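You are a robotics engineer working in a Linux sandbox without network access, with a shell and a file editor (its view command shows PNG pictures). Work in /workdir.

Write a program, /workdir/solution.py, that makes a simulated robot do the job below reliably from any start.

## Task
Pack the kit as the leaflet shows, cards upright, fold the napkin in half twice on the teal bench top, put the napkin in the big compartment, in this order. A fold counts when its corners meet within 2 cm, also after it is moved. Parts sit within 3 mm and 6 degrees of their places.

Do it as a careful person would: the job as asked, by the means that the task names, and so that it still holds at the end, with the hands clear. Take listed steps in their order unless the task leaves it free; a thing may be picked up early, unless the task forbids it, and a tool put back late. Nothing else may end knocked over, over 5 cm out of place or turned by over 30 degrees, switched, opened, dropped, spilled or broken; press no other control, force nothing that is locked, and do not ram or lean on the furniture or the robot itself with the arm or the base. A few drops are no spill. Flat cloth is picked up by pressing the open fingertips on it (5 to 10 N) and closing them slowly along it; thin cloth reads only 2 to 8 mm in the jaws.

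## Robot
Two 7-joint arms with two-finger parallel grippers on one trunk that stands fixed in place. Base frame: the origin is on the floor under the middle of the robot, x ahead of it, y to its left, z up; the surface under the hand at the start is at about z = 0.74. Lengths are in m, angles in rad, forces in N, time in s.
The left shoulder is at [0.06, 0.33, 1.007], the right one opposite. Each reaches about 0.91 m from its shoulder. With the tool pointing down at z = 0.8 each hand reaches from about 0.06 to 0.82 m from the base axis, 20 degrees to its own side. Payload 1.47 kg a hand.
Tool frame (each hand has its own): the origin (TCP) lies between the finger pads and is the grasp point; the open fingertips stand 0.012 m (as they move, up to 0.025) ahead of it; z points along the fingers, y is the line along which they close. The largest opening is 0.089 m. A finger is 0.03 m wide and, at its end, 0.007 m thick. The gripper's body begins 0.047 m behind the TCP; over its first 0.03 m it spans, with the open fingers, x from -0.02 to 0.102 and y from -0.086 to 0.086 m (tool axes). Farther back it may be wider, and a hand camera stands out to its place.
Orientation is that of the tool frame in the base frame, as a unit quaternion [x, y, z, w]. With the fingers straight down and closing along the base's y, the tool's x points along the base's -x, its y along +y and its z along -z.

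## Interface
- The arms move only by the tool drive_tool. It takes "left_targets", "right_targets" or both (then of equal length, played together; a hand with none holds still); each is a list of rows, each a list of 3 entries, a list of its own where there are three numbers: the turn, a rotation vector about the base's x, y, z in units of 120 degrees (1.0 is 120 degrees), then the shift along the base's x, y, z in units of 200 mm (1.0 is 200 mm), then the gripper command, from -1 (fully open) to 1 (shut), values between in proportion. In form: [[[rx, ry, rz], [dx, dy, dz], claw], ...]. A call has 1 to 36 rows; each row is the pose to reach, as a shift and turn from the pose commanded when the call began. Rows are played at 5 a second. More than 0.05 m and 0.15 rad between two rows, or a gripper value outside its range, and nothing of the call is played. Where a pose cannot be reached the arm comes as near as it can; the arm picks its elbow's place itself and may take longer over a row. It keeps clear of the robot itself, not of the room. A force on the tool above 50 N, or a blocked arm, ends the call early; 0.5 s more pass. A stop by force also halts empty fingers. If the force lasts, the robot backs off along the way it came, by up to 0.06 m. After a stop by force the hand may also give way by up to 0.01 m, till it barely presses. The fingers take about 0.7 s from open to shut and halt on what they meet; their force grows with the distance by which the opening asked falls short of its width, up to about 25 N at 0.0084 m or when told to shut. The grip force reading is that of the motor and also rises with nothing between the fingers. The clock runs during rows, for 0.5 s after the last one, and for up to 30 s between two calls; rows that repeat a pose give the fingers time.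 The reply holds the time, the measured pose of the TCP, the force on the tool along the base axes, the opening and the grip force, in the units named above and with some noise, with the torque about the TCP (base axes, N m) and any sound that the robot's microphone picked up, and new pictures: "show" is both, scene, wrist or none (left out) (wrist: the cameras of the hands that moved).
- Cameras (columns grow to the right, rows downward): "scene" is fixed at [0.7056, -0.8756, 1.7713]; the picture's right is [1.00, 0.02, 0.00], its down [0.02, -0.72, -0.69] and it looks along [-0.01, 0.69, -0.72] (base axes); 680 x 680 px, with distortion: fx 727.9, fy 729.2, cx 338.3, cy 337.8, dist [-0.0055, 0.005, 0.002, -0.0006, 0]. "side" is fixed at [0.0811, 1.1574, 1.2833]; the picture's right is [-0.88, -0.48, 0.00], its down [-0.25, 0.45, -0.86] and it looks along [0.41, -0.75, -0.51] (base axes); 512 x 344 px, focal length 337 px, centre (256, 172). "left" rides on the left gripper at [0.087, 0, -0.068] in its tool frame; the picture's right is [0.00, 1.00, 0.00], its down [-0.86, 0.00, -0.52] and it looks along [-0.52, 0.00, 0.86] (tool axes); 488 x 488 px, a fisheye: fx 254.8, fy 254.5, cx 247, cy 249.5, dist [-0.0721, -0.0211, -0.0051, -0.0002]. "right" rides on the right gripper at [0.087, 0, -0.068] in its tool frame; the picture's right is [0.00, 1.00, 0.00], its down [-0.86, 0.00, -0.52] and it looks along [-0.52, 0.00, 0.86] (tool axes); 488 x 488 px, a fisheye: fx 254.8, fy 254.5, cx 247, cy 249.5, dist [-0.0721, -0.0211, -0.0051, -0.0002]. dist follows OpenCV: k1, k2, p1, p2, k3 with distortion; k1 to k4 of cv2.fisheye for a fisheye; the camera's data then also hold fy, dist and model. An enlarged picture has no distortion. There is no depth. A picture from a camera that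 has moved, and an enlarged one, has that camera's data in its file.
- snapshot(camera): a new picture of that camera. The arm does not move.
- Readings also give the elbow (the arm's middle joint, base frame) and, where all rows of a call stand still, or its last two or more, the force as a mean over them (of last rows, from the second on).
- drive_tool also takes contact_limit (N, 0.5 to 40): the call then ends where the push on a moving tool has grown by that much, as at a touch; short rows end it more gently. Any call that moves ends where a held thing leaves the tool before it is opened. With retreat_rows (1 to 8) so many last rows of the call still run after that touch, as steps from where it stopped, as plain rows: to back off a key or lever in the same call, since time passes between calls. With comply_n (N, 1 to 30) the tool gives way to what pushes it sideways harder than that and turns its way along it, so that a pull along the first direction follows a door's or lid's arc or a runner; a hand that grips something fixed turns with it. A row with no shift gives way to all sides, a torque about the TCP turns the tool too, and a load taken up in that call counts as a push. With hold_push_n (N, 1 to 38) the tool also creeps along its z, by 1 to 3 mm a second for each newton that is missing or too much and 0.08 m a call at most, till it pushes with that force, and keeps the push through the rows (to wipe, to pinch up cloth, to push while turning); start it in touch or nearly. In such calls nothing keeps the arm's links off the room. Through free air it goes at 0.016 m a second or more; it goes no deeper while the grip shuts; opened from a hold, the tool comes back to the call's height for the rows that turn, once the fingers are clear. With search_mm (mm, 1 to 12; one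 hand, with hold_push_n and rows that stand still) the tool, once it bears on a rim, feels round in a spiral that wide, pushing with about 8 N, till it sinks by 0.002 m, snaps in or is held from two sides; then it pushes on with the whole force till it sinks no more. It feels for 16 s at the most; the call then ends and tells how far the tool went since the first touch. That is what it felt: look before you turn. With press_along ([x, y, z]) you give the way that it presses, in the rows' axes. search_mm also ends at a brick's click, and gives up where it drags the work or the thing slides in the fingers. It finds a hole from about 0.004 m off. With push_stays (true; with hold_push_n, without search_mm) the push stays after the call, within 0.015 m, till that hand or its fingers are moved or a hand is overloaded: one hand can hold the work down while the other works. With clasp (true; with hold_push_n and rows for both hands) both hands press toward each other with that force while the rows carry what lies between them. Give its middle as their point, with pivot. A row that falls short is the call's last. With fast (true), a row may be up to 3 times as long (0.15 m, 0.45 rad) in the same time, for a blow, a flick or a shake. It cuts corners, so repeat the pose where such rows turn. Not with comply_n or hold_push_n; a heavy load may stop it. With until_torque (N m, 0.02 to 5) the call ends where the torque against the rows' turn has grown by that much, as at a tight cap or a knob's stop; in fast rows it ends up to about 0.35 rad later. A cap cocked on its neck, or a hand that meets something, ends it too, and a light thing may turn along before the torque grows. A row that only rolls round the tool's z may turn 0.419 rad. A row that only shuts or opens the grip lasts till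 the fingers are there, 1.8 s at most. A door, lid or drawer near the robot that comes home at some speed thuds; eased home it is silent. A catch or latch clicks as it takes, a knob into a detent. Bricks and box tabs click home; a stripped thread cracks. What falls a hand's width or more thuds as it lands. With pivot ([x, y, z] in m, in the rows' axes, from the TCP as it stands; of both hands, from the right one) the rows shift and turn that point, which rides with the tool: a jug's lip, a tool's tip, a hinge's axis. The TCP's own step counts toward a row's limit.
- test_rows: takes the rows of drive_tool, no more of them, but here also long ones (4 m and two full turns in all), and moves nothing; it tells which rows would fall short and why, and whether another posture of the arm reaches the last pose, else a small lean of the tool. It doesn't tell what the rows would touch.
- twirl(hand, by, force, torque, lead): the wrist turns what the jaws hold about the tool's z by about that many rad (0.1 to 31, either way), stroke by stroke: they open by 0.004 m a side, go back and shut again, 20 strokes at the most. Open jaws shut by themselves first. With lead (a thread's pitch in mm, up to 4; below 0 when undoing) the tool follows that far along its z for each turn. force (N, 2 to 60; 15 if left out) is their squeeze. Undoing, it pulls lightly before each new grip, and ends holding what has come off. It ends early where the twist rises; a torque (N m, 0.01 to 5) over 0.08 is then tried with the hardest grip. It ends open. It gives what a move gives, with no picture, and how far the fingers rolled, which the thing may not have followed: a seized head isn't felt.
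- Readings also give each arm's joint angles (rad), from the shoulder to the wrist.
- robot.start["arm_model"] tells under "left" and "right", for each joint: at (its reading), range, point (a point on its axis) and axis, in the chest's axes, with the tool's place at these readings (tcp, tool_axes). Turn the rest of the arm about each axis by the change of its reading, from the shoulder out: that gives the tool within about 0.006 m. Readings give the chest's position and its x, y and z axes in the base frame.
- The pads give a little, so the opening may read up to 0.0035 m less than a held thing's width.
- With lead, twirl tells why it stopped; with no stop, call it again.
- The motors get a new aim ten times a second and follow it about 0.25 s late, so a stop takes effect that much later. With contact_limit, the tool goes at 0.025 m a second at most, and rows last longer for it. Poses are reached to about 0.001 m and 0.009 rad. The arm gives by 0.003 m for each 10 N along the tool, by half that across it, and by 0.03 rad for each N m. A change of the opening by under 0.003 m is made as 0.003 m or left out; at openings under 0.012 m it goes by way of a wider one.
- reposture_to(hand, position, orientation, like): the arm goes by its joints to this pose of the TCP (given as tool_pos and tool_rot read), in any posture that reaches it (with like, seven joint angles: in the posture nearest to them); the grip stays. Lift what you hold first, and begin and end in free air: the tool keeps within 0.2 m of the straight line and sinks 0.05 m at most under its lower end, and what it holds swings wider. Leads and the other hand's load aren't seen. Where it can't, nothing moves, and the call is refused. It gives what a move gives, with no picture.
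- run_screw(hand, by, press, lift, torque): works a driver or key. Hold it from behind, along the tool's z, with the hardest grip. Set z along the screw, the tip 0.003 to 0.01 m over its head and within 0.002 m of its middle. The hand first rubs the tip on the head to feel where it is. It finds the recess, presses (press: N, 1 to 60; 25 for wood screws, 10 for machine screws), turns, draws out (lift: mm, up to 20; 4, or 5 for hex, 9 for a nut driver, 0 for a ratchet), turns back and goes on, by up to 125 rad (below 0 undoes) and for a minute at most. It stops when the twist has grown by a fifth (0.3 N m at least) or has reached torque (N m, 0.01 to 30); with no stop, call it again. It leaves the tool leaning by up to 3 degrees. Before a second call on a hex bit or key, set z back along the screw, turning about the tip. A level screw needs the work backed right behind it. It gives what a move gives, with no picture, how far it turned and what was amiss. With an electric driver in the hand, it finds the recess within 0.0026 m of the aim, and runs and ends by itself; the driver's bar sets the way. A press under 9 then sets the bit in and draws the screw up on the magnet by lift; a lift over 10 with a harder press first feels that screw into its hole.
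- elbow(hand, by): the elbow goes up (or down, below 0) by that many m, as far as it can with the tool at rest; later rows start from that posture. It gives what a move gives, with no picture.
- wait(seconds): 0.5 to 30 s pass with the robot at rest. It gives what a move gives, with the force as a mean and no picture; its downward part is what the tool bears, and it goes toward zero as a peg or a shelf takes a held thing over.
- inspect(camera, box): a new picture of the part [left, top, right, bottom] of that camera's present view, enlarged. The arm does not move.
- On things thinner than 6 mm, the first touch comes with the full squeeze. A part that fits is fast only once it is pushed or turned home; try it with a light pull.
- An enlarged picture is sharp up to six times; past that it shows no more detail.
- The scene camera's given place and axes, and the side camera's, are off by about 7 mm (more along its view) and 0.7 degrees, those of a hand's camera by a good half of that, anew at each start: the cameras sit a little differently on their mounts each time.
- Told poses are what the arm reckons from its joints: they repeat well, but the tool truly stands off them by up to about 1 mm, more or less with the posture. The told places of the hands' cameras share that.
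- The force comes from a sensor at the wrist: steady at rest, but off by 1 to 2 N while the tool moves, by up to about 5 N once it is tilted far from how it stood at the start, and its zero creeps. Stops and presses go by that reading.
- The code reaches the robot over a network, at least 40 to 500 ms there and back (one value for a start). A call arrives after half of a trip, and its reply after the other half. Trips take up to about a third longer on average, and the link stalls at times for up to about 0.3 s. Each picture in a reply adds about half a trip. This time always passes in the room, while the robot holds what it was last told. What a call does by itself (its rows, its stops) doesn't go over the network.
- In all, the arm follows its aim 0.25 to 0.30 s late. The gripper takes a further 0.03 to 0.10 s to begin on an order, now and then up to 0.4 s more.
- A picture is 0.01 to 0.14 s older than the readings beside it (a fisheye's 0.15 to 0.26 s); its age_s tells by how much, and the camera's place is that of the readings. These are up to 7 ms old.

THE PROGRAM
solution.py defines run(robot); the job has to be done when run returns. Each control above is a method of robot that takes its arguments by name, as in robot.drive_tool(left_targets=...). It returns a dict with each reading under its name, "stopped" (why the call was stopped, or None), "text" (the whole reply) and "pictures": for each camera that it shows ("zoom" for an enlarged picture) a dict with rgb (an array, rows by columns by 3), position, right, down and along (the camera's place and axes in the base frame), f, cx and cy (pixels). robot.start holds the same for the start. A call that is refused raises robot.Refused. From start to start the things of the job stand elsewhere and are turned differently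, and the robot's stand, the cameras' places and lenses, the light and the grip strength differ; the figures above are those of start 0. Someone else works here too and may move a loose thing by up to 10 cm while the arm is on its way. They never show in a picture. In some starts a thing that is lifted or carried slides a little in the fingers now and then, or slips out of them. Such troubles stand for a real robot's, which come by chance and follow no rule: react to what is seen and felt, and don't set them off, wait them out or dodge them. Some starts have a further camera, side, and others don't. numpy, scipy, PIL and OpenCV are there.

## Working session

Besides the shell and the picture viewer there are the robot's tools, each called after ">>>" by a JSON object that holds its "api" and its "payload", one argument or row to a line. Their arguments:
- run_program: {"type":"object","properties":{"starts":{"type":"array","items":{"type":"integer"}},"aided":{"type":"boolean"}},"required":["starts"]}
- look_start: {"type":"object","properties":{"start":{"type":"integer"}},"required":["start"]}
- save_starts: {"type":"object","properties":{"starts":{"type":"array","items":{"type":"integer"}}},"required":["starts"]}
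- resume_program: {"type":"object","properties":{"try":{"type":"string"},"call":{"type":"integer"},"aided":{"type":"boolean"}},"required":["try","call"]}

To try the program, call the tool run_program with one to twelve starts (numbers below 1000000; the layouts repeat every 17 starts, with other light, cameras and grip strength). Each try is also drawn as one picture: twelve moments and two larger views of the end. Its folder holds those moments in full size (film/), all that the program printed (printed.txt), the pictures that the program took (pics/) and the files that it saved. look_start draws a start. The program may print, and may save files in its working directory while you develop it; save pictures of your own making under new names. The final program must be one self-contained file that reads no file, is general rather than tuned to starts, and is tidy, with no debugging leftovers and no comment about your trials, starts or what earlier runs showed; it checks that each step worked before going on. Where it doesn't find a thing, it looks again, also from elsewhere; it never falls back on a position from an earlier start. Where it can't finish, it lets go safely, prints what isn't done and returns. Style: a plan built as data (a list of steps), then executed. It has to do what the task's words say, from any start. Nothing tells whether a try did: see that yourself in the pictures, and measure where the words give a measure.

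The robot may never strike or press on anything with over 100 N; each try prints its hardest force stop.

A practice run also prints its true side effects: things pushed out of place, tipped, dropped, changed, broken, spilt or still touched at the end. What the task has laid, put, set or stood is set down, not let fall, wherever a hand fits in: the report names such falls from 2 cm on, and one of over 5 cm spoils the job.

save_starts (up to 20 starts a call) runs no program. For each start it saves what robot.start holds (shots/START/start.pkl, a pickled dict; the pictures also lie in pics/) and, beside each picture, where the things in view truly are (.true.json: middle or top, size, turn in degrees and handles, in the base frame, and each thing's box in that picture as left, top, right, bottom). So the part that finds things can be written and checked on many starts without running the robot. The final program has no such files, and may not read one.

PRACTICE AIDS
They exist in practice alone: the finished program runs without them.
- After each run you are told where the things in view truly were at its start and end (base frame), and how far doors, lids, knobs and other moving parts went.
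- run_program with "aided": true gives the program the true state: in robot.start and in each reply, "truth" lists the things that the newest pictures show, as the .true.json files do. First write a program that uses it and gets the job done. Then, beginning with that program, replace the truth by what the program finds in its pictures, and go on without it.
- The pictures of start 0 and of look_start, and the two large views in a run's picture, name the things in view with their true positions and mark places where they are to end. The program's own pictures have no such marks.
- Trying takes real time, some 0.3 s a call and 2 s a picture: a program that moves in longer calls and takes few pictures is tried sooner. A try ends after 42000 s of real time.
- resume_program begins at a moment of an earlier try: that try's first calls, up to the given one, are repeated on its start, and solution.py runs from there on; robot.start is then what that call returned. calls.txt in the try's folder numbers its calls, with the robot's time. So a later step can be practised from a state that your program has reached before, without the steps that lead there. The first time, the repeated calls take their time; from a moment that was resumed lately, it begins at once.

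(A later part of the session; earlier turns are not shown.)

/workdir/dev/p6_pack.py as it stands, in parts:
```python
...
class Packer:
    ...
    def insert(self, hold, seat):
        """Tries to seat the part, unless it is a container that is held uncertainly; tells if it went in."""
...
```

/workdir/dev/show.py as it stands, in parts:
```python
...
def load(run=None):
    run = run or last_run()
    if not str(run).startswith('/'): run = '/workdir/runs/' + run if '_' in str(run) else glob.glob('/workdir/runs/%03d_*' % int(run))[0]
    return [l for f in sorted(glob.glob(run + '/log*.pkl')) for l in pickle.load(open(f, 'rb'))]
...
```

>>> {"api": "run_program", "payload": {
  "starts": [1,2,3,6,10,11,13,15],
  "aided": true
}}

```text
start 1: the program ran to its end; ended at 1603 s after 1068 calls; force stops 0; side effects: none; picture: runs/104_start1/film.png
truly, at the start (base frame, m): gift box middle [0.61, -0.001, 0.758], turned -91.0 degrees; dill seed jar middle [0.83, -0.345, 0.773], turned 126.0 degrees; mustard seed jar middle [0.333, -0.166, 0.773], turned 85.0 degrees; chilli flake jar middle [0.607, -0.228, 0.773], turned -103.0 degrees; peppercorn jar middle [0.505, -0.236, 0.773], turned 97.0 degrees; garlic bulb middle [0.425, -0.362, 0.766], turned -34.0 degrees; salt pot middle [0.545, -0.326, 0.769], turned -143.0 degrees; vinegar bottle middle [0.655, -0.311, 0.793], turned 87.0 degrees; wooden tamper middle [0.759, -0.345, 0.785], turned -44.0 degrees; box divider middle [0.639, -0.154, 0.767], turned 0.0 degrees; gift card middle [0.809, -0.154, 0.773], turned 0.0 degrees; kit price ticket middle [0.71, -0.23, 0.769], turned -117.0 degrees; napkin middle [0.607, 0.375, 0.742], its own corners [[0.41, 0.469, 0.741], [0.513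, 0.181, 0.741], [0.805, 0.278, 0.741], [0.699, 0.575, 0.741]], 92% lying open; teal bench top top [0.613, 0.14, 0.74], turned -90.0 degrees; big compartment top [0.554, -0.001, 0.746], turned -91.0 degrees; cup tread middle [0.488, -0.76, 0.746], turned -90.0 degrees
truly, at the end (base frame, m): gift box middle [0.61, -0.001, 0.758], turned -91.0 degrees; dill seed jar middle [0.7, 0.077, 0.779], turned 156.0 degrees; mustard seed jar middle [0.699, 0.023, 0.779], turned 144.0 degrees; chilli flake jar middle [0.698, -0.029, 0.779], turned -84.0 degrees; peppercorn jar middle [0.698, -0.082, 0.779], turned 97.0 degrees; garlic bulb middle [0.755, 0.076, 0.772], turned 28.0 degrees; salt pot middle [0.754, 0.024, 0.775], turned -114.0 degrees; vinegar bottle middle [0.755, -0.029, 0.799], turned 106.0 degrees; wooden tamper middle [0.754, -0.082, 0.791], turned -15.0 degrees; box divider middle [0.666, -0.003, 0.769], turned 89.0 degrees; gift card middle [0.44, 0.037, 0.773], turned -91.0 degrees; kit price ticket middle [0.503, -0.266, 0.742], turned 122.0 degrees; napkin middle [0.607, 0.375, 0.742], its own corners [[0.41, 0.469, 0.741], [0.513, 0.181, 0.741], [0.805, 0.278, 0.741], [0.699, 0.575, 0.741]], 92% lying open; teal bench top top [0.613, 0.14, 0.74], turned -90.0 degrees; big compartment top [0.554, -0.001, 0.746], turned -91.0 degrees; cup tread middle [0.488, -0.76, 0.746], turned -90.0 degrees
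TROUBLE price ticket 0 no hand can take the price ticket to its seat

start 2: the program ran to its end; ended at 1982 s after 1338 calls; force stops 0; side effects: none; picture: runs/104_start2/film.png
truly, at the start (base frame, m): gift box middle [0.568, 0.052, 0.758], turned -92.0 degrees; dill seed jar middle [0.302, -0.126, 0.773], turned 165.0 degrees; mustard seed jar middle [0.623, -0.242, 0.773], turned 55.0 degrees; chilli flake jar middle [0.612, -0.331, 0.773], turned 174.0 degrees; peppercorn jar middle [0.555, -0.254, 0.773], turned 91.0 degrees; garlic bulb middle [0.38, -0.127, 0.766], turned 72.0 degrees; salt pot middle [0.54, -0.163, 0.769], turned -179.0 degrees; vinegar bottle middle [0.884, -0.171, 0.793], turned -49.0 degrees; wooden tamper middle [0.702, -0.194, 0.785], turned 160.0 degrees; box divider middle [0.595, -0.109, 0.767], turned -1.0 degrees; gift card middle [0.765, -0.112, 0.773], turned -1.0 degrees; kit price ticket middle [0.794, -0.246, 0.769], turned -89.0 degrees; napkin middle [0.586, 0.447, 0.742], its own corners [[0.391, 0.543, 0.741], [0.49, 0.254, 0.741], [0.783, 0.348, 0.741], [0.679, 0.645, 0.741]], 93% lying open; teal bench top top [0.613, 0.19, 0.74], turned -90.0 degrees; big compartment top [0.512, 0.054, 0.746], turned -92.0 degrees; cup tread middle [0.488, -0.71, 0.746], turned -90.0 degrees
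truly, at the end (base frame, m): gift box middle [0.571, 0.052, 0.758], turned -92.0 degrees; dill seed jar middle [0.661, 0.129, 0.779], turned -139.0 degrees; mustard seed jar middle [0.659, 0.076, 0.779], turned 83.0 degrees; chilli flake jar middle [0.658, 0.023, 0.779], turned -159.0 degrees; peppercorn jar middle [0.656, -0.03, 0.779], turned 109.0 degrees; garlic bulb middle [0.716, 0.126, 0.772], turned 103.0 degrees; salt pot middle [0.715, 0.075, 0.775], turned -128.0 degrees; vinegar bottle middle [0.712, 0.021, 0.799], turned -62.0 degrees; wooden tamper middle [0.711, -0.033, 0.791], turned 176.0 degrees; box divider middle [0.625, 0.051, 0.769], turned 88.0 degrees; gift card middle [0.553, -0.159, 0.751], turned 50.0 degrees; kit price ticket middle [0.567, -0.086, 0.756], turned -91.0 degrees; napkin middle [0.586, 0.447, 0.742], its own corners [[0.391, 0.543, 0.741], [0.49, 0.254, 0.741], [0.783, 0.348, 0.741], [0.679, 0.645, 0.741]], 93% lying open; teal bench top top [0.613, 0.19, 0.74], turned -90.0 degrees; big compartment top [0.515, 0.054, 0.746], turned -92.0 degrees; cup tread middle [0.488, -0.71, 0.746], turned -90.0 degrees
TROUBLE gift card 1 the gift card does not go into the rack
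TROUBLE price ticket 0 no hand can take the price ticket to its seat

start 3: the program ran to its end; ended at 3812 s after 2451 calls; force stops 0; side effects: none; picture: runs/104_start3/film.png
truly, at the start (base frame, m): gift box middle [0.51, -0.079, 0.758], turned -89.0 degrees; dill seed jar middle [0.599, -0.325, 0.773], turned 15.0 degrees; mustard seed jar middle [0.759, -0.476, 0.773], turned -62.0 degrees; chilli flake jar middle [0.596, -0.38, 0.773], turned 160.0 degrees; peppercorn jar middle [0.459, -0.283, 0.773], turned -54.0 degrees; garlic bulb middle [0.688, -0.356, 0.766], turned -167.0 degrees; salt pot middle [0.444, -0.487, 0.769], turned 60.0 degrees; vinegar bottle middle [0.577, -0.496, 0.793], turned 111.0 degrees; wooden tamper middle [0.905, -0.324, 0.785], turned 159.0 degrees; box divider middle [0.629, -0.26, 0.767], turned 1.0 degrees; gift card middle [0.799, -0.258, 0.773], turned 1.0 degrees; kit price ticket middle [0.759, -0.338, 0.769], turned -105.0 degrees; napkin middle [0.637, 0.262, 0.742], its own corners [[0.471, 0.403, 0.741], [0.497, 0.098, 0.741], [0.803, 0.117, 0.741], [0.777, 0.431, 0.741]], 93% lying open; teal bench top top [0.613, 0.04, 0.74], turned -90.0 degrees; big compartment top [0.454, -0.081, 0.746], turned -89.0 degrees; divider rack middle [0.684, -0.26, 0.748], turned 1.0 degrees
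truly, at the end (base frame, m): gift box middle [0.521, -0.073, 0.758], turned -86.0 degrees; dill seed jar middle [0.604, 0.012, 0.779], turned 91.0 degrees; mustard seed jar middle [0.606, -0.04, 0.78], turned -11.0 degrees; chilli flake jar middle [0.61, -0.095, 0.779], turned -167.0 degrees; peppercorn jar middle [0.613, -0.149, 0.779], turned -42.0 degrees; garlic bulb middle [0.659, 0.014, 0.772], turned -165.0 degrees; salt pot middle [0.664, -0.037, 0.775], turned 102.0 degrees; vinegar bottle middle [0.642, -0.071, 0.794], turned 159.0 degrees; wooden tamper middle [0.669, -0.145, 0.791], turned -135.0 degrees; box divider middle [0.576, -0.071, 0.769], turned 94.0 degrees; gift card middle [0.353, 0.605, 0.741], turned 34.0 degrees; kit price ticket middle [0.417, 0.61, 0.744], turned -56.0 degrees; napkin middle [0.637, 0.262, 0.742], its own corners [[0.471, 0.403, 0.741], [0.497, 0.098, 0.741], [0.803, 0.117, 0.741], [0.777, 0.431, 0.741]], 93% lying open; teal bench top top [0.613, 0.04, 0.74], turned -90.0 degrees; big compartment top [0.465, -0.077, 0.746], turned -86.0 degrees; cup tread middle [0.488, -0.86, 0.746], turned -90.0 degrees
TROUBLE gift card 1 the gift card cannot be packed
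TROUBLE price ticket 1 the price ticket cannot be packed

start 6: the program ran to its end; ended at 1828 s after 1066 calls; force stops 1, the hardest at 50 N; side effects: none; picture: runs/104_start6/film.png
truly, at the start (base frame, m): gift box middle [0.583, -0.058, 0.758], turned -88.0 degrees; dill seed jar middle [0.415, -0.346, 0.773], turned 85.0 degrees; mustard seed jar middle [0.558, -0.281, 0.773], turned 135.0 degrees; chilli flake jar middle [0.852, -0.201, 0.773], turned -104.0 degrees; peppercorn jar middle [0.643, -0.349, 0.773], turned 100.0 degrees; garlic bulb middle [0.716, -0.377, 0.766], turned 59.0 degrees; salt pot middle [0.292, -0.299, 0.769], turned -120.0 degrees; vinegar bottle middle [0.54, -0.346, 0.793], turned -172.0 degrees; wooden tamper middle [0.341, -0.135, 0.785], turned 136.0 degrees; box divider middle [0.584, -0.217, 0.767], turned 0.0 degrees; gift card middle [0.754, -0.216, 0.773], turned 0.0 degrees; kit price ticket middle [0.841, -0.297, 0.769], turned -97.0 degrees; napkin middle [0.631, 0.345, 0.742], its own corners [[0.456, 0.475, 0.741], [0.501, 0.172, 0.741], [0.806, 0.211, 0.741], [0.759, 0.523, 0.741]], 92% lying open; teal bench top top [0.613, 0.09, 0.74], turned -90.0 degrees; big compartment top [0.527, -0.06, 0.746], turned -88.0 degrees; divider rack middle [0.639, -0.217, 0.748], turned 0.0 degrees
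truly, at the end (base frame, m): gift box middle [0.619, -0.049, 0.758], turned -85.0 degrees; dill seed jar middle [0.698, 0.038, 0.779], turned 120.0 degrees; mustard seed jar middle [0.704, -0.016, 0.779], turned 149.0 degrees; chilli flake jar middle [0.708, -0.068, 0.779], turned -72.0 degrees; peppercorn jar middle [0.713, -0.121, 0.779], turned 122.0 degrees; garlic bulb middle [0.753, 0.043, 0.772], turned 62.0 degrees; salt pot middle [0.759, -0.01, 0.775], turned -77.0 degrees; vinegar bottle middle [0.766, -0.062, 0.799], turned -149.0 degrees; wooden tamper middle [0.769, -0.116, 0.791], turned 103.0 degrees; box divider middle [0.673, -0.043, 0.769], turned 95.0 degrees; gift card middle [0.744, -0.138, 0.79], turned 6.0 degrees; kit price ticket middle [0.411, -0.122, 0.765], turned -87.0 degrees; napkin middle [0.631, 0.345, 0.742], its own corners [[0.456, 0.475, 0.741], [0.501, 0.172, 0.741], [0.806, 0.211, 0.741], [0.759, 0.523, 0.741]], 92% lying open; teal bench top top [0.613, 0.09, 0.74], turned -90.0 degrees; big compartment top [0.563, -0.054, 0.746], turned -85.0 degrees; cup tread middle [0.488, -0.81, 0.746], turned -90.0 degrees
TROUBLE gift card 0 the gift card cannot be packed
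TROUBLE price ticket 0 the box is not to be made out

start 10: the program ran to its end; ended at 4132 s after 2605 calls; force stops 1, the hardest at 50 N; side effects: none; picture: runs/104_start10/film.png
truly, at the start (base frame, m): gift box middle [0.581, -0.028, 0.758], turned -92.0 degrees; dill seed jar middle [0.395, -0.299, 0.773], turned -117.0 degrees; mustard seed jar middle [0.856, -0.262, 0.773], turned -14.0 degrees; chilli flake jar middle [0.62, -0.315, 0.773], turned -172.0 degrees; peppercorn jar middle [0.504, -0.463, 0.773], turned 13.0 degrees; garlic bulb middle [0.366, -0.386, 0.766], turned 112.0 degrees; salt pot middle [0.938, -0.289, 0.769], turned 136.0 degrees; vinegar bottle middle [0.519, -0.307, 0.793], turned 26.0 degrees; wooden tamper middle [0.593, -0.395, 0.785], turned 179.0 degrees; box divider middle [0.584, -0.208, 0.767], turned 2.0 degrees; gift card middle [0.754, -0.201, 0.773], turned 2.0 degrees; kit price ticket middle [0.703, -0.38, 0.769], turned -73.0 degrees; napkin middle [0.604, 0.291, 0.742], its own corners [[0.469, 0.461, 0.741], [0.435, 0.156, 0.741], [0.739, 0.117, 0.741], [0.774, 0.43, 0.741]], 92% lying open; teal bench top top [0.613, 0.09, 0.74], turned -90.0 degrees; big compartment top [0.526, -0.026, 0.746], turned -92.0 degrees; divider rack middle [0.639, -0.206, 0.748], turned 2.0 degrees
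truly, at the end (base frame, m): gift box middle [0.619, -0.041, 0.758], turned -89.0 degrees; dill seed jar middle [0.706, 0.04, 0.779], turned -70.0 degrees; mustard seed jar middle [0.707, -0.013, 0.779], turned 1.0 degrees; chilli flake jar middle [0.708, -0.066, 0.779], turned -143.0 degrees; peppercorn jar middle [0.708, -0.119, 0.779], turned 46.0 degrees; garlic bulb middle [0.762, 0.042, 0.772], turned 179.0 degrees; salt pot middle [0.762, -0.014, 0.775], turned 117.0 degrees; vinegar bottle middle [0.764, -0.065, 0.799], turned 30.0 degrees; wooden tamper middle [0.764, -0.118, 0.791], turned -154.0 degrees; box divider middle [0.674, -0.04, 0.769], turned 91.0 degrees; gift card middle [0.448, -0.008, 0.779], turned -90.0 degrees; kit price ticket middle [0.447, -0.102, 0.769], turned 91.0 degrees; napkin middle [0.604, 0.291, 0.742], its own corners [[0.469, 0.461, 0.741], [0.435, 0.156, 0.741], [0.739, 0.117, 0.741], [0.774, 0.43, 0.741]], 92% lying open; teal bench top top [0.613, 0.09, 0.74], turned -90.0 degrees; big compartment top [0.563, -0.042, 0.746], turned -89.0 degrees; divider rack middle [0.639, -0.206, 0.748], turned 2.0 degrees
TROUBLE gift card 1 the gift card cannot be packed

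start 11: the program ran to its end; ended at 1781 s after 1137 calls; force stops 0; side effects: none; picture: runs/104_start11/film.png
truly, at the start (base frame, m): gift box middle [0.576, -0.142, 0.758], turned -85.0 degrees; dill seed jar middle [0.677, -0.525, 0.773], turned -157.0 degrees; mustard seed jar middle [0.644, -0.418, 0.773], turned -173.0 degrees; chilli flake jar middle [0.866, -0.337, 0.773], turned 50.0 degrees; peppercorn jar middle [0.528, -0.514, 0.773], turned -112.0 degrees; garlic bulb middle [0.704, -0.415, 0.766], turned -147.0 degrees; salt pot middle [0.507, -0.441, 0.769], turned 86.0 degrees; vinegar bottle middle [0.365, -0.49, 0.793], turned 17.0 degrees; wooden tamper middle [0.354, -0.382, 0.785], turned -50.0 degrees; box divider middle [0.55, -0.344, 0.767], turned -1.0 degrees; gift card middle [0.72, -0.345, 0.773], turned -1.0 degrees; kit price ticket middle [0.855, -0.428, 0.769], turned -71.0 degrees; napkin middle [0.594, 0.24, 0.742], its own corners [[0.439, 0.393, 0.741], [0.442, 0.087, 0.741], [0.749, 0.084, 0.741], [0.745, 0.399, 0.741]], 92% lying open; teal bench top top [0.613, -0.01, 0.74], turned -90.0 degrees; big compartment top [0.52, -0.147, 0.746], turned -85.0 degrees; divider rack middle [0.605, -0.345, 0.748], turned -1.0 degrees
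truly, at the end (base frame, m): gift box middle [0.576, -0.142, 0.758], turned -85.0 degrees; dill seed jar middle [0.657, -0.054, 0.779], turned -111.0 degrees; mustard seed jar middle [0.663, -0.107, 0.779], turned -147.0 degrees; chilli flake jar middle [0.667, -0.16, 0.779], turned 105.0 degrees; peppercorn jar middle [0.672, -0.213, 0.779], turned -80.0 degrees; garlic bulb middle [0.713, -0.05, 0.772], turned -176.0 degrees; salt pot middle [0.717, -0.103, 0.775], turned 121.0 degrees; vinegar bottle middle [0.722, -0.155, 0.799], turned 62.0 degrees; wooden tamper middle [0.727, -0.209, 0.791], turned 5.0 degrees; box divider middle [0.631, -0.138, 0.769], turned 95.0 degrees; gift card middle [0.555, -0.307, 0.741], turned 2.0 degrees; kit price ticket middle [0.599, -0.302, 0.745], turned -156.0 degrees; napkin middle [0.594, 0.24, 0.742], its own corners [[0.439, 0.393, 0.741], [0.442, 0.087, 0.741], [0.749, 0.084, 0.741], [0.745, 0.399, 0.741]], 92% lying open; teal bench top top [0.613, -0.01, 0.74], turned -90.0 degrees; big compartment top [0.52, -0.148, 0.746], turned -85.0 degrees; cup tread middle [0.488, -0.91, 0.746], turned -90.0 degrees
TROUBLE gift card 0 the gift card cannot be packed
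TROUBLE price ticket 0 no hand can take the price ticket to its seat

start 13: the program ran to its end; ended at 3742 s after 2071 calls; force stops 0; side effects: none; picture: runs/104_start13/film.png
truly, at the start (base frame, m): gift box middle [0.539, -0.045, 0.758], turned -94.0 degrees; dill seed jar middle [0.846, -0.418, 0.773], turned -64.0 degrees; mustard seed jar middle [0.859, -0.278, 0.773], turned 66.0 degrees; chilli flake jar middle [0.42, -0.447, 0.773], turned 81.0 degrees; peppercorn jar middle [0.653, -0.426, 0.773], turned 119.0 degrees; garlic bulb middle [0.432, -0.336, 0.766], turned 50.0 degrees; salt pot middle [0.341, -0.279, 0.769], turned -44.0 degrees; vinegar bottle middle [0.591, -0.415, 0.793], turned -179.0 degrees; wooden tamper middle [0.747, -0.411, 0.785], turned 158.0 degrees; box divider middle [0.546, -0.238, 0.767], turned 6.0 degrees; gift card middle [0.715, -0.22, 0.773], turned 6.0 degrees; kit price ticket middle [0.669, -0.351, 0.769], turned -52.0 degrees; napkin middle [0.547, 0.282, 0.742], its own corners [[0.361, 0.395, 0.741], [0.434, 0.098, 0.741], [0.734, 0.166, 0.741], [0.658, 0.471, 0.741]], 92% lying open; teal bench top top [0.613, 0.09, 0.74], turned -90.0 degrees; big compartment top [0.483, -0.041, 0.746], turned -94.0 degrees; cup tread middle [0.488, -0.81, 0.746], turned -90.0 degrees
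truly, at the end (base frame, m): gift box middle [0.553, -0.062, 0.758], turned -88.0 degrees; dill seed jar middle [0.639, 0.021, 0.779], turned -38.0 degrees; mustard seed jar middle [0.641, -0.032, 0.779], turned 78.0 degrees; chilli flake jar middle [0.642, -0.085, 0.779], turned 132.0 degrees; peppercorn jar middle [0.643, -0.138, 0.779], turned 156.0 degrees; garlic bulb middle [0.694, 0.022, 0.772], turned 108.0 degrees; salt pot middle [0.696, -0.031, 0.775], turned -1.0 degrees; vinegar bottle middle [0.698, -0.084, 0.799], turned -137.0 degrees; wooden tamper middle [0.7, -0.136, 0.791], turned -160.0 degrees; box divider middle [0.608, -0.061, 0.769], turned 92.0 degrees; gift card middle [0.38, -0.032, 0.773], turned -88.0 degrees; kit price ticket middle [0.381, -0.125, 0.769], turned 92.0 degrees; napkin middle [0.547, 0.282, 0.742], its own corners [[0.361, 0.395, 0.741], [0.434, 0.098, 0.741], [0.734, 0.166, 0.741], [0.658, 0.471, 0.741]], 92% lying open; teal bench top top [0.613, 0.09, 0.74], turned -90.0 degrees; big compartment top [0.497, -0.064, 0.746], turned -88.0 degrees; divider rack middle [0.6, -0.232, 0.748], turned 6.0 degrees

start 15: the program ran to its end; ended at 2892 s after 1666 calls; force stops 0; side effects: none; picture: runs/104_start15/film.png
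truly, at the start (base frame, m): gift box middle [0.616, -0.059, 0.758], turned -90.0 degrees; dill seed jar middle [0.904, -0.138, 0.773], turned -79.0 degrees; mustard seed jar middle [0.374, -0.208, 0.773], turned -154.0 degrees; chilli flake jar middle [0.464, -0.326, 0.773], turned -51.0 degrees; peppercorn jar middle [0.669, -0.356, 0.773], turned 107.0 degrees; garlic bulb middle [0.55, -0.31, 0.766], turned -27.0 degrees; salt pot middle [0.635, -0.285, 0.769], turned 35.0 degrees; vinegar bottle middle [0.533, -0.427, 0.793], turned -173.0 degrees; wooden tamper middle [0.32, -0.292, 0.785], turned 84.0 degrees; box divider middle [0.544, -0.213, 0.767], turned -1.0 degrees; gift card middle [0.714, -0.215, 0.773], turned -1.0 degrees; kit price ticket middle [0.731, -0.381, 0.769], turned -96.0 degrees; napkin middle [0.559, 0.305, 0.742], its own corners [[0.377, 0.425, 0.741], [0.44, 0.125, 0.741], [0.742, 0.182, 0.741], [0.677, 0.49, 0.741]], 93% lying open; teal bench top top [0.613, 0.09, 0.74], turned -90.0 degrees; big compartment top [0.56, -0.058, 0.746], turned -90.0 degrees; divider rack middle [0.599, -0.213, 0.748], turned -1.0 degrees
truly, at the end (base frame, m): gift box middle [0.616, -0.058, 0.758], turned -90.0 degrees; dill seed jar middle [0.705, 0.021, 0.779], turned -100.0 degrees; mustard seed jar middle [0.704, -0.033, 0.779], turned -84.0 degrees; chilli flake jar middle [0.704, -0.086, 0.779], turned -42.0 degrees; peppercorn jar middle [0.704, -0.138, 0.779], turned 117.0 degrees; garlic bulb middle [0.76, 0.02, 0.772], turned -10.0 degrees; salt pot middle [0.76, -0.033, 0.775], turned 55.0 degrees; vinegar bottle middle [0.76, -0.086, 0.799], turned -147.0 degrees; wooden tamper middle [0.759, -0.139, 0.791], turned 113.0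 degrees; box divider middle [0.671, -0.059, 0.769], turned 90.0 degrees; gift card middle [0.441, -0.02, 0.773], turned -90.0 degrees; kit price ticket middle [0.621, -0.264, 0.742], turned -27.0 degrees; napkin middle [0.559, 0.305, 0.742], its own corners [[0.377, 0.425, 0.741], [0.44, 0.125, 0.741], [0.742, 0.182, 0.741], [0.677, 0.49, 0.741]], 93% lying open; teal bench top top [0.613, 0.09, 0.74], turned -90.0 degrees; big compartment top [0.56, -0.058, 0.746], turned -90.0 degrees; cup tread middle [0.488, -0.81, 0.746], turned -90.0 degrees
TROUBLE price ticket 1 the price ticket cannot be packed
```

```bash
cd /workdir; for s in 1 2 3 6; do python3 dev/seq.py 104_start$s gift 5 | cut -c1-420; done
```

```text
## 104_start1 gift TRUE[-54,-51,7]t90e1 
  P17 r w58 sw82 t-15 r-0>sw76 t75 0.12: @78 pre 0d 1.73 e[0,1,0]t90 grip 1.00 -1.09 e[0,0,1]t90 lower[-1] @83 pre 1d 1.47 e[0,0,0]t90 
  P7 l w3 sw41 t55 r1>sw-53 t-35 -0.17: @86 pre 0d 1.45 e[0,0,1]t90 grip 1.00 0.26 e[0,-1,0]t0 lower[1] e[1,0,0]t2 tap True 1.55 e[-1,0,0]t1
## 104_start1 gift TRUE[-2,-71,7]t90e0 gift card inf @100 pre 0d 1.69 e[0,0,0]t90 shove [-28.0,28.6,0.0] r w23+4 sw10 t0 r0 shoved None [-27.3,28.5,2.6] @103 pre 0d 1.72 e[0,0,0]t90 
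  P30 r w58 sw-24 t22 r-0>sw-105 t-68 0.06: @106 pre 0d 1.76 e[0,1,0]t90 grip 1.00 -0.63 e[0,-1,-1]t89 lower[1] @111 pre 16d 1.17 e[-2,-1,-8]t90 
  P3 l w3 sw15 t58 r-16>sw-53 t-25 -0.17: @114 pre 7d 1.66 e[1,0,-1]t90 
  P5 l w3 sw4 t57 r-22>sw-53 t-25 -0.17: @117 pre 0d 1.62 e[1,0,-1]t90 grip 1.00 0.53 e[0,0,-1]t0 lower[1] e[2,1,0]t2 tap True 1.27 e[2,1,0]t4
## 104_start2 gift e[48,-19,-26]t90 tap False -7.20 e[48,-19,-26]t90 TRUE[-124,18,7]t90e2 gift card inf @75 pre 180d 1.78 e[1,-1,0]t90 gift card inf @78 pre 0d 1.77 e[1,-1,0]t90 shove [40.0,-1.4,0.0] l w23+4 sw32 t0 r0 shoved None [40.7,-1.4,2.9] @81 pre 0d 1.81 e[0,0,0]t90 
  P14 r w58 sw44 t-15 r0>sw71 t75 0.12: @84 pre 0d 1.75 e[0,0,0]t90 grip 0.93 -0.89 STOP 1 stopped in row 3 (right hand): the held thing left the tool; th TRUE[-87,20,7]t90e2 
  P14 r w58 sw43 t-15 r0>sw71 t75 0.12: @96 pre 0d 1.74 e[1,-1,0]t90 grip 0.96 -0.99 e[0,-1,2]t90 lower[11] lower[-1] @101 pre 14d 1.15 e[-3,-3,-10]t90 
  P3 l w3 sw20 t50 r-14>sw-57 t-35 -0.17: @104 pre 9d 1.55 e[1,0,0]t90 
  P8 l w3 sw-1 t57 r-22>sw-57 t-25 -0.17: @107 pre 1d 1.64 e[1,0,-1]t90 grip 1.00 -0.31 e[1,0,0]t0 lower[1] e[-1,0,0]t4 tap True 0.87 e[2,0,0]t1
## 104_start2 gift TRUE[-78,-46,7]t90e2 
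  P19 l w58 sw33 t-15 r0>sw-50 t75 0.0020: @121 pre 0d 1.60 e[1,0,-3]t90 grip 0.31 -3.40 NO GRIP None 0.06 TRUE[-79,-46,7]t90e2 
  P19 l w58 sw33 t-15 r0>sw-50 t75 0.0020: @133 pre 0d 1.61 e[1,0,-3]t90 grip 0.40 -3.44 NO GRIP None 0.06 TRUE[-79,-44,7]t90e2 
  P19 l w58 sw33 t-15 r0>sw-50 t75 0.0020: @145 pre 0d 1.67 e[1,0,0]t90 grip 0.84 -1.39 e[0,0,1]t91 lower[11] lower[11] lower[12] lower[12] lower[12] lower[11] lower[12] lower[11] lower[11] TROUBLE the gift card does not go into the rack
## 104_start3 gift TRUE[8,-42,7]t90e2 gift card inf @84 pre 180d 1.75 e[0,0,0]t90 gift card inf @87 pre 0d 1.61 e[0,-1,0]t90 shove [-28.9,27.7,0.0] l w23+4 sw34 t0 r0 shoved None [-28.2,27.2,2.6] @90 pre 0d 1.77 e[1,0,0]t90 
  P28 l w58 sw-53 t-22 r-0>sw-41 t68 0.08: @93 pre 0d 1.55 e[0,0,0]t90 grip 0.87 -1.13 e[0,0,1]t90 lower[-1] @98 pre 22d 1.52 e[1,0,0]t90 
  P16 r w3 sw4 t32 r22>sw44 t-55 -0.17: @101 pre 1d 1.61 e[1,0,0]t90 grip 1.00 0.09 e[0,1,-1]t0 lower[1] e[1,0,0]t2 tap True 0.87 e[0,1,0]t1
## 104_start3 gift TRUE[-99,678,249]t38e608 gift card inf @115 pre 93d 1.15 e[-460,596,213]t38 gift card inf @118 pre 7d 1.21 e[-462,598,209]t38 
  P23 r w58 sw60 t-1 r51>sw86 t75 0.14: @121 pre 138d 0.70 TRUE[-99,678,249]t38e694 gift card inf @132 pre 92d 1.09 e[-473,711,210]t38 
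  P23 r w58 sw-9 t37 r-0>sw-99 t68 0.08: @135 pre 1d 1.11 e[-473,709,206]t38 NO GRIP touch 0.07 TRUE[-99,678,249]t38e708 
  P23 r w58 sw-9 t38 r1>sw-99 t68 0.08: @146 pre 2d 1.06 e[-472,699,204]t38 
  P113 r w58 sw-9 t39 r0>sw-99 t68 0.08: @149 pre 0d 1.05 e[-472,699,204]t38 NO GRIP touch 0.00 TRUE[-99,678,249]t38e701 gift card inf @160 pre 9d 1.08 e[-477,691,201]t38 
## 104_start6 gift TRUE[81,-101,62]t20e169 
  P17 l w58 sw22 t42 r3>sw-45 t75 0.02: @74 pre 5d 1.03 e[-185,-136,-6]t20 
  P107 l w58 sw18 t46 r3>sw-45 t75 0.02: @77 pre 92d 1.07 e[-197,-146,10]t20 gift card inf @80 pre 165d 1.02 e[-198,-147,7]t20 
  P9 l w3 sw-72 t4 r-42>sw-42 t-35 -0.17: @83 pre 65d 0.89 e[-208,-135,5]t20 
  P20 l w3 sw-60 t53 r-18>sw-43 t55 -0.17: @86 pre 48d 0.81 e[-217,-144,10]t20 gift card inf STOP 1 stopped in row 8 (right hand): the arm was blocked (forearm on  STOP 2 stopped in row 12 (right hand): the arm was blocked; the comman @89 pre! 40d 0.91 e[-148,-152,-2]t11 gift card inf STOP 2 stopped in row 9 (right hand): the force on the tool passed its @92 pre! 75d 0.84 e[-179,-167,-29]t12 gift card inf @95 pre! 12
```

```bash
cd /workdir && for s in 10 11 13 15; do python3 dev/seq.py 104_start$s gift 5 | cut -c1-420; done
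```

```text
## 104_start10 gift TRUE[-74,-19,7]t90e2 
  P19 r w58 sw23 t-15 r0>sw-103 t75 0.04: @74 pre 180d 1.52 e[1,0,0]t90 
  P15 r w58 sw23 t-15 r-0>sw82 t75 0.10: @77 pre 0d 1.61 e[1,0,0]t90 grip 1.00 -0.79 e[0,-1,1]t89 lower[-1] @82 pre 22d 1.43 e[0,-1,-1]t90 
  P15 r w3 sw2 t32 r22>sw42 t-55 -0.17: @85 pre 0d 1.54 e[0,-1,-1]t90 grip 1.00 0.0075 e[0,-1,0]t0 lower[0] e[2,-2,0]t4 tap True 1.27 e[0,-2,0]t1
## 104_start10 gift TRUE[-59,-33,7]t90e1 
  P20 r w58 sw44 t-15 r0>sw-103 t75 0.04: @99 pre 0d 1.58 e[0,0,0]t90 grip 0.62 -1.09 e[1,1,3]t89 lower[-3] @104 pre 1d 1.48 e[0,-1,0]t90 
  P3 l w3 sw49 t65 r-0>sw-51 t-25 -0.17: @107 pre 0d 1.58 e[1,0,0]t90 grip 1.00 0.16 e[0,2,-4]t4 lower[13,12,13,13,12] tamp 6.68 e[1,3,-1]t6 lower[9,9,9,9,8,7] tamp 5.70 e[0,2,6]t6 lower[2,1] e[0,2,6]t8 tap True 9.12 e[0,2,6]t8 TRUE[-173,38,39]t8e446 gift card inf STOP 1 stopped in row 7 (right hand): the arm was blocked; the command @121 pre! 2d 0.93 e[-439,-43,8]t9 shove [-29.9,-95.4,0.0] l w23+4 sw-25 t34 r-9 shov
  P21 l w58 sw22 t44 r3>sw-43 t75 0.04: @135 pre 4d 1.40 e[-448,-11,-5]t9 
  P27 l w58 sw21 t45 r-0>sw-39 t75 -0.02: @138 pre 0d 1.29 e[-449,-11,-6]t9 NO GRIP touch 0.07 TRUE[-157,46,39]t9e449 
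## 104_start11 gift TRUE[17,-150,1]t90e11 gift card inf @85 pre 19d 1.62 e[0,0,0]t90 gift card inf @88 pre 0d 1.56 e[0,0,0]t90 shove [1.8,-19.9,0.0] r w23+4 sw-86 t0 r0 shoved None [2.7,-19.4,2.5] @91 pre 5d 1.69 e[0,0,0]t90 gift card inf @94 pre 0d 1.69 e[0,0,0]t90 shove [-39.8,-3.7,0.0] r w23+4 sw90 t0 r0 shoved None [-39.2,-3.1,2.5] @97 pre 0d 1.69 e[0,-1,0]t90 gift card inf @100 pre 0d 1.77 e[0,0,0]t90 shove [19.
## 104_start13 gift e[49,-20,-26]t90 tap False -8.05 e[49,-20,-26]t90 TRUE[-123,18,7]t90e2 gift card inf @74 pre 179d 1.75 e[1,0,0]t90 gift card inf @77 pre 0d 1.67 e[1,0,0]t90 shove [39.9,-2.3,0.0] l w23+4 sw41 t0 r0 shoved None [39.7,-2.1,2.8] @80 pre 0d 1.65 e[0,0,0]t90 
  P17 r w58 sw47 t-15 r0>sw88 t75 0.11: @83 pre 0d 1.65 e[0,0,0]t90 grip 0.88 -1.29 STOP 1 stopped in row 7 (right hand): the held thing left the tool; th TRUE[6,-26,7]t90e2 gift card inf @95 pre 180d 1.69 e[1,0,0]t90 gift card inf @98 pre 0d 1.55 e[0,0,0]t90 shove [-26.6,29.9,0.0] l w23+4 sw18 t0 r0 shoved None [-26.0,28.6,2.5] @101 pre 0d 1.66 e[0,-1,0]t90 
  P26 r w58 sw36 t-15 r0>sw88 t75 0.05: @104 pre 0d 1.61 e[0,0,0]t90 grip 1.00 -2.99 e[0,-1,0]t90 lower[-1] @109 pre 22d 1.38 e[0,-1,-1]t90 
  P4 l w3 sw12 t61 r-22>sw-46 t-20 -0.17: @112 pre 0d 1.78 e[0,0,0]t90 grip 1.00 -0.23 e[0,-1,0]t0 lower[15,4,4] e[0,-1,0]t1 tap True 0.82 e[1,0,0]t4
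## 104_start13 gift TRUE[121,-129,39]t90e2 
  P16 r w58 sw81 t43 r1>sw88 t75 0.11: @126 pre 180d 1.49 e[0,-1,0]t90 
  P19 r w58 sw81 t44 r0>sw-97 t75 0.05: @129 pre 0d 1.57 e[0,-1,-1]t90 grip 0.81 -3.33 e[0,-1,0]t91 lower[1] @134 pre 22d 1.55 e[0,0,-1]t90 
  P13 l w3 sw90 t54 r22>sw-47 t-30 -0.17: @137 pre 1d 1.32 e[0,0,-1]t90 grip 1.00 -0.73 spot 0.95 [13.6,-11.7,0.0] e[0,0,0]t0 lower[12,12,12,12,12] tamp -0.12 e[0,1,0]t0 lower[12,12,11,11,11] tamp -3.70 e[-4,-7,-24]t9 lower[20,19,19,20,20] tamp 0.70 e[-5,-9,-24]t11 STOP 3 stopped in row 4 (left hand): the held thing left the tool; the e[-31,-11,-23]t72 tap False -7.15 e[-31,-11,-23]t72 TRUE[-204,26,10]t72e2 gift card
  P25 r w58 sw69 t-21 r5>sw-97 t68 0.08: @174 pre 5d 1.64 e[-1,-1,0]t90 grip 1.00 -1.23 e[0,0,0]t90 lower[0] @179 pre 22d 1.54 e[0,0,-1]t90 
## 104_start15 gift TRUE[-7,-62,7]t90e4 gift card inf @85 pre 179d 1.75 e[1,1,0]t90 gift card inf @88 pre 0d 1.72 e[0,1,0]t90 shove [-29.5,52.2,0.0] l w23+4 sw-24 t1 r-0 shoved None [-29.9,51.8,2.7] @91 pre 0d 1.74 e[0,0,0]t90 
  P34 r w58 sw-0 t30 r-0>sw74 t-60 0.02: @94 pre 0d 1.79 e[0,0,0]t90 grip 0.67 -1.25 STOP 1 stopped in row 6 (right hand): the held thing left the tool; th TRUE[-56,-18,7]t90e1 
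  P31 r w58 sw3 t22 r0>sw-101 t-68 0.02: @106 pre 180d 1.74 e[0,0,0]t90 
  P15 r w58 sw3 t-15 r-0>sw79 t75 0.02: @109 pre 0d 1.59 e[0,0,0]t90 grip 0.91 -1.19 e[1,1,1]t90 lower[-3] @114 pre 22d 1.36 e[0,1,-1]t90 
  P5 l w3 sw8 t58 r-22>sw-48 t-25 -0.17: @117 pre 1d 1.68 e[1,0,0]t90 grip 1.00 -0.05 e[0,2,-2]t4 lower[11,11,11,11,11] tamp 3.91 e[0,1,4]t1 lower[-2] e[1,2,0]t1 tap True 0.95 e[-1,2,0]t1
## 104_start15 gift TRUE[-13,-76,7]t90e0 gift card inf @132 pre 0d 1.77 e[0,0,0]t90 shove [-10.0,38.7,0.0] l w23+4 sw-50 t1 r-1 shoved None [-9.3,36.6,2.7] @135 pre 0d 1.77 e[0,1,0]t90 
  P27 r w58 sw-25 t22 r-0>sw-101 t-68 0.02: @138 pre 0d 1.72 e[1,1,0]t90 grip 1.00 -1.43 e[0,0,-1]t90 lower[2] @143 pre 0d 1.55 e[0,1,0]t90 
  P3 l w3 sw45 t55 r-0>sw-48 t-35 -0.17: @146 pre 0d 1.52 e[0,0,0]t90 grip 1.00 0.39 e[0,0,0]t0 lower[12,0] e[2,0,0]t1 tap True 0.81 e[-2,2,0]t4
```

```bash
cd /workdir && for s in 1 10 13 15; do python3 dev/seq.py 104_start$s ticket 6 | cut -c1-380; done; python3 dev/seq.py 104_start3 "ticket 0" 6 | cut -c1-300;  python3 dev/seq.py 104_start2 "ticket 0" 6 | cut -c1-300
```

```text
## 104_start1 ticket TRUE[-105,-266,2]t90e472 price ticket inf @131 pre! 98d 1.39 e[-492,-405,4]t90 price ticket inf @134 pre! 89d 1.30 e[-494,-406,8]t90 price ticket inf @137 pre! 4d 1.43 e[-483,-399,-5]t90 price ticket inf @140 pre! 1d 1.34 e[-491,-403,3]t90 price ticket inf @143 pre! 5d 1.18 e[-489,-402,0]t90 price ticket inf @146 pre! 1d 1.16 e[-484,-400,-2]t90 price ticket
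## 104_start10 ticket TRUE[-158,-132,2]t90e1 
  P59 l w50 sw-11 t-15 r0>sw1 t-15 -0.07: @209 pre 179d 1.57 e[0,1,0]t90 
  P51 l w48 sw79 t15 r-0>sw-57 t15 -0.06: @212 pre 0d 1.54 e[1,1,0]t90 grip 1.00 -0.51 @216 pre 0d 1.66 e[0,0,0]t90 
  P16 r w48 sw53 t-15 r0>sw82 t75 0.07: @219 pre 0d 1.68 e[0,0,0]t90 grip 1.00 -0.61 e[0,0,1]t1 lower[0] @224 pre 0d 1.44 e[0,-1,0]t0 
  P4 l w48 sw-45 t35 r0>sw47 t35 -0.17: @225 pre 0d 1.67 e[0,0,0]t0 grip 1.00 -0.55 spot 0.68 [38.8,-12.4,0.0] STOP 1 stopped in row 4 (left hand): the held thing left the tool; the e[-54,24,-27]t90 tap False -7.13 e[-54,24,-27]t90 TRUE[-227,-33,2]t90e604 price ticket inf @240 pre! 180d 0.91 e[-603,-95,-35]t90 price ticket inf @243 pre! 69d 0.31 TRUE[-227,-33,2]t90e1 
  P13 l w48 sw50 t-30 r0>sw51 t60 -0.17: @254 pre 179d 1.57 e[0,0,0]t90 
## 104_start10 ticket TRUE[-98,-234,2]t90e4 
  P17 r w48 sw12 t-20 r-4>sw82 t75 0.02: @289 pre 92d 1.46 e[0,-2,-3]t90 
  P21 r w48 sw-77 t-15 r-6>sw83 t75 0.02: @292 pre 6d 1.59 e[0,-1,0]t90 
  P18 r w48 sw-79 t-15 r-0>sw82 t75 0.02: @295 pre 0d 1.62 e[0,0,0]t90 grip 0.70 -0.21 STOP 2 stopped in row 6 (right hand): the held thing left the tool; th TRUE[-158,-311,2]t90e1 
  P15 r w48 sw-10 t-15 r-0>sw82 t75 0.02: @307 pre 0d 1.56 e[0,-1,0]t90 grip 0.93 -0.61 e[0,-1,1]t0 lower[0] @312 pre 1d 1.23 e[0,0,0]t2 
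  P4 r w4 sw-9 t15 r0>sw61 t15 -0.17: @314 pre 2d 1.33 e[1,-1,0]t2 grip 1.00 0.34 e[0,0,-5]t4 lower[16,16,16,17,10] tamp 6.48 e[-1,0,1]t2 lower[0] e[3,0,0]t5 tap True 1.05 e[1,0,0]t0
## 104_start10 ticket TRUE[-48,-140,13]t90e3 
  P56 l w50 sw-44 t19 r-2>sw3 t-15 -0.07: @329 pre 5d 1.28 e[0,-2,-1]t90 
  P57 l w50 sw-45 t15 r-1>sw3 t-15 -0.07: @332 pre 4d 1.40 e[0,0,1]t90 grip 0.94 -2.49 @336 pre 0d 1.61 e[0,-1,0]t90 
  P15 r w48 sw27 t-15 r0>sw82 t75 0.02: @339 pre 0d 1.71 e[1,-1,0]t90 grip 0.04 -0.32 NO GRIP touch 0.05 TRUE[-53,-2,8]t90e1 
  P15 r w48 sw28 t-15 r0>sw82 t75 0.02: @351 pre 0d 1.70 e[0,0,0]t90 grip 1.00 -0.51 e[0,0,0]t1 lower[0] @356 pre 0d 1.47 e[1,-1,0]t0 
  P4 r w4 sw-10 t15 r0>sw60 t15 -0.17: @358 pre 0d 1.34 e[1,-1,0]t0 grip 1.00 0.20 e[0,0,0]t0 lower[0] e[0,0,0]t0 tap True 1.42 e[0,0,0]t0
## 104_start13 ticket e[-35,-1,-27]t90 tap False -6.90 e[-35,-1,-27]t90 TRUE[-208,-58,2]t90e7 
  P16 r w48 sw-37 t-6 r8>sw88 t75 0.05: @196 pre 177d 1.48 e[-1,-1,0]t90 
  P46 l w48 sw56 t15 r-0>sw-47 t15 -0.06: @199 pre 0d 1.57 e[-1,0,0]t90 grip 1.00 -0.62 @203 pre 1d 1.71 e[0,-1,0]t90 
  P17 r w48 sw58 t-15 r0>sw88 t75 0.05: @206 pre 0d 1.72 e[0,-1,0]t90 grip 1.00 -0.61 e[0,-1,0]t1 lower[0] @211 pre 19d 1.27 e[-1,-1,0]t20 
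  P4 r w4 sw7 t-24 r-19>sw59 t-25 -0.17: @214 pre 0d 1.50 e[-1,-1,0]t20 grip 1.00 0.46 e[1,-2,-1]t1 lower[1] e[0,-1,0]t0 tap True 1.38 e[2,-1,0]t4
## 104_start13 ticket TRUE[-6,-257,2]t90e1 
  P49 r w48 sw32 t-15 r-0>sw-85 t-15 -0.04: @228 pre 1d 1.71 e[-2,0,-2]t90 grip 0.34 -2.60 NO GRIP None 0.05 TRUE[-5,-259,2]t90e2 
  P49 r w48 sw32 t-15 r-0>sw-85 t-15 -0.04: @240 pre 1d 1.65 e[-1,-1,-2]t90 grip 0.94 -2.57 @244 pre 0d 1.60 e[0,0,0]t90 
  P19 r w48 sw93 t-15 r0>sw88 t75 0.05: @247 pre 0d 1.64 e[0,0,0]t90 grip 1.00 -0.71 STOP 2 stopped in row 4 (right hand): the held thing left the tool; th TRUE[-55,-2,8]t90e2 
  P45 r w48 sw6 t10 r-1>sw60 t15 -0.06: @259 pre 89d 1.57 e[1,-1,0]t90 
  P19 r w48 sw94 t-15 r0>sw88 t75 0.05: @262 pre 0d 1.64 e[0,-1,0]t90 grip 1.00 -0.71 e[0,-1,0]t1 lower[0] @267 pre 0d 1.37 e[-1,-1,0]t1 
## 104_start13 ticket TRUE[-4,-166,18]t90e2 
  P49 r w50 sw79 t15 r0>sw-30 t15 -0.06: @285 pre 179d 1.44 e[0,0,-1]t90 
  P22 r w48 sw-11 t-13 r-5>sw88 t75 0.05: @288 pre 5d 1.48 e[0,-1,0]t90 grip 0.56 -3.42 e[0,-1,3]t0 lower[-3] @293 pre 20d 1.39 e[0,-1,0]t20 
  P4 r w4 sw7 t-23 r-20>sw59 t-25 -0.17: @296 pre 1d 1.36 e[0,-1,0]t20 grip 1.00 0.31 e[0,-2,-3]t2 lower[13,13,13,14,8,3] e[-1,-2,0]t0 tap True 1.30 e[-1,-2,0]t0
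## 104_start15 ticket e[-36,-14,-27]t90 tap False -6.73 e[-36,-14,-27]t90 TRUE[-208,-72,2]t90e0 
  P47 l w48 sw63 t15 r0>sw-53 t15 -0.06: @160 pre 6d 1.60 e[0,0,-3]t90 NO GRIP touch 0.00 TRUE[-203,-97,2]t90e1 
  P49 l w48 sw71 t15 r0>sw-54 t15 -0.06: @171 pre 0d 1.49 e[1,0,0]t90 grip 1.00 -0.91 @175 pre 0d 1.81 e[0,1,0]t90 
  P16 r w48 sw60 t-15 r0>sw79 t75 -0.01: @178 pre 0d 1.81 e[0,1,0]t90 grip 1.00 -1.11 e[1,1,0]t3 lower[-1] @183 pre 18d 1.38 e[-1,1,1]t20 
  P3 r w48 sw78 t-7 r-0>sw-30 t-25 -0.17: @186 pre 1d 1.38 e[-1,1,0]t20 grip 0.98 -3.02 e[1,1,0]t1 lower[0] e[0,0,0]t0 tap True 1.10 e[0,1,0]t0
## 104_start15 ticket TRUE[21,-217,2]t90e2 price ticket inf @203 pre 93d 1.71 e[0,0,0]t90 
  P47 r w48 sw75 t15 r0>sw62 t15 -0.06: @206 pre 0d 1.66 e[0,1,0]t90 grip 0.89 -0.71 STOP 1 stopped in row 3 (right hand): the held thing left the tool; th TRUE[7,-204,2]t90e7 price ticket inf @218 pre 93d 1.53 e[1,0,-3]t90 
  P49 r w48 sw58 t16 r6>sw62 t15 -0.06: @221 pre 9d 1.63 e[0,1,-3]t90 
  P16 r w48 sw55 t-9 r-1>sw79 t75 -0.01: @224 pre 6d 1.61 e[0,0,0]t90 
  P46 r w48 sw56 t15 r0>sw62 t15 -0.06: @227 pre 6d 1.57 e[0,1,-3]t90 
  P15 r w48 sw56 t-9 r1>sw79 t75 -0.01: @230 pre 6d 1.65 e[0,0,0]t90 
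## 104_start3 ticket 0 
  P15 r w48 sw-5 t-15 r-0>sw86 t75 0.17: @203 pre 90d 1.66 e[2,0,0]t90 
  P19 r w48 sw-93 t-15 r-0>sw86 t75 0.17: @206 pre 0d 1.69 e[1,0,0]t90 grip 0.97 -1.11 e[1,0,1]t0 lower[0] @211 pre 0d 1.52 e[0,0,0]t0 
  P7 r w4 sw-6 t15 r-0>sw57 t15 -0.17: @213 pre 2d 1.54 e[1,-1,0]t0 grip 1.00 0.32 e[0,1,0]t0 lower[0] e[1,0,0]t0 tap True 0.92 e[2,0,0]t3
## 104_start2 ticket 0 price ticket inf STOP 1 stopped in row 7 (right hand): the arm was blocked; the command @161 pre! 155d 1.08 e[-317,-281,-45]t90 price ticket inf @164 pre! 175d 1.34 e[-330,-273,-83]t90 
  P5 l w48 sw-42 t73 r2>sw42 t10 -0.17: @167 pre 69d 0.78 
  P57 r w50 sw64 t-37 r-1>sw-8 t15 -0.04: @178 pre 53d 0.88 e[1,8,-9]t90 
  P55 r w50 sw62 t-15 r-0>sw-8 t-15 -0.04: @181 pre 8d 0.91 e[0,10,-10]t90 
  P55 r w50 sw60 t-10 r-6>sw-8 t-15 -0.04: @184 pre 86d 0.91 e[0,1,-8]t90 
  P17 r w48 sw62 t-7 r-2>sw70 t75 0.09: @187 pre 18d 0.96 e[1,7,-3]t90 
```

```bash
cd /workdir && cat dev/tlost.py; cat dev/show.py | head -30; python3 - <<'E'
import sys; sys.path.insert(0,'/workdir/dev')
from lib import *
ims=[]
for r,idx in (('104_start1',[120,125,130]),('104_start6',[65,68,73]),('104_start2',[146]),('104_start10',[134])):
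    L=load(r)
    ims+=[cv2.resize(L[i]['rgb'],(400,400)) for i in idx]
cv2.imwrite('/tmp/m1.png',np.vstack([np.hstack(ims[:4]),np.hstack(ims[4:])])[...,::-1])
E
```

```text
from lib import *
import lib, multiprocessing as mp
cv2.setNumThreads(1)
S = pickle.load(open('set101.pkl', 'rb'))
def one(job):
    i, n = job; o = S[i]; K = {p.name: p for p in kit()}; box = Pose(*o['box']); t0 = time.time()
    for m, p in K.items():
        t = o['T'].get(TN[m]); p.pose = box @ p.seat
        if t and t['tilt'] < 10 and m != n:
            p.pose = upright(np.array(t['centre']) - p.height / 2 * UP, rad(t['yaw'])); p.packed = norm(p.pose.p - box(p.seat.p)) < 0.005
    K = {m: p for m, p in K.items() if m == n or TN[m] in o['T'] and o['T'][TN[m]]['tilt'] < 10}
    V = [mkview(l) for l in o['views']]; p = K[n]; t = o['T'][TN[n]]
    missing = spot_parts(list(K.values()), V, Room(box, box(BOX_CLOUD)), p)
    wrong = [m[:4] for m, q in K.items() if q is not p and not q.packed and (q in missing or norm(q.middle() - o['T'][TN[m]]['centre']) > 0.006 or not q.pose.stands)]
    sc = max([g[0] for g in spot_parts.guesses if g[2] is p] + [0])
    return i, n, t['tilt'], p in missing, round(norm(p.middle() - t['centre']) * 1000), round(np.degrees(np.arccos(p.pose.R[2, 2]))), round(sc, 2), wrong, time.time() - t0, (box.inv()(t['centre']) * 1000).round()
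if __name__ == '__main__':
    jobs = [(i, n) for i, o in enumerate(S) for n in o['new'] if i not in (17, 21, 29, 43, 45)]
    if len(sys.argv) > 1: jobs = [j for j in jobs if eval(sys.argv[1])]
    with mp.Pool() as P: R = P.map(one, jobs, 1)
    good = [r for r in R if not r[3] and r[4] <= 10]
    print(len(good), 'of', len(R), round(np.mean([r[8] for r in R]), 1), 's; attitude off:', [(r[1][:4], r[2], r[5]) for r in good if abs(r[2] - r[5]) > 10 and r[1][:2] not in ('gi', 'pr')], 'low scores', sorted(r[6] for r in good)[:6])
    print('others wrong', [(r[0], r[7]) for r in R if r[7]])
    for r in R:
        if not any(r is g for g in good): print(r[0], r[1][:4], *r[2:7], r[9])
import sys, pickle, glob, cv2, numpy as np
def last_run(k=-1): return sorted(glob.glob('/workdir/runs/*'))[k]
def load(run=None):
    run = run or last_run()
    if not str(run).startswith('/'): run = '/workdir/runs/' + run if '_' in str(run) else glob.glob('/workdir/runs/%03d_*' % int(run))[0]
    return [l for f in sorted(glob.glob(run + '/log*.pkl')) for l in pickle.load(open(f, 'rb'))]
def mont(ims, cols, out='/tmp/m1.png', size=488, labels=None):
    rows = (len(ims) + cols - 1) // cols
    M = np.zeros((rows * size, cols * size, 3), np.uint8)
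    for k, i in enumerate(ims):
        if i.ndim == 2: i = np.dstack([i] * 3)
        s = size / max(i.shape[:2]); i = cv2.resize(np.ascontiguousarray(i.astype(np.uint8)), None, fx=s, fy=s, interpolation=cv2.INTER_AREA if s < 1 else cv2.INTER_CUBIC)[:size, :size].copy()
        if labels: cv2.putText(i, str(labels[k]), (4, 16), 0, 0.55, (255, 0, 255), 2)
        M[k // cols * size:k // cols * size + i.shape[0], k % cols * size:k % cols * size + i.shape[1]] = i
    cv2.imwrite(out, M[..., ::-1])
if __name__ == '__main__':
    L = load(sys.argv[1] if len(sys.argv) > 1 and sys.argv[1] != '-' else None)
    idx = eval(sys.argv[2]) if len(sys.argv) > 2 else range(len(L))
    idx = [i for i in idx if i < len(L)]
    cols = int(sys.argv[3]) if len(sys.argv) > 3 else 4
    size = int(sys.argv[4]) if len(sys.argv) > 4 else 488
    mont([L[i]['rgb'] for i in idx], cols, size=size, labels=[f"{i} {L[i]['tag']}" for i in idx])
```

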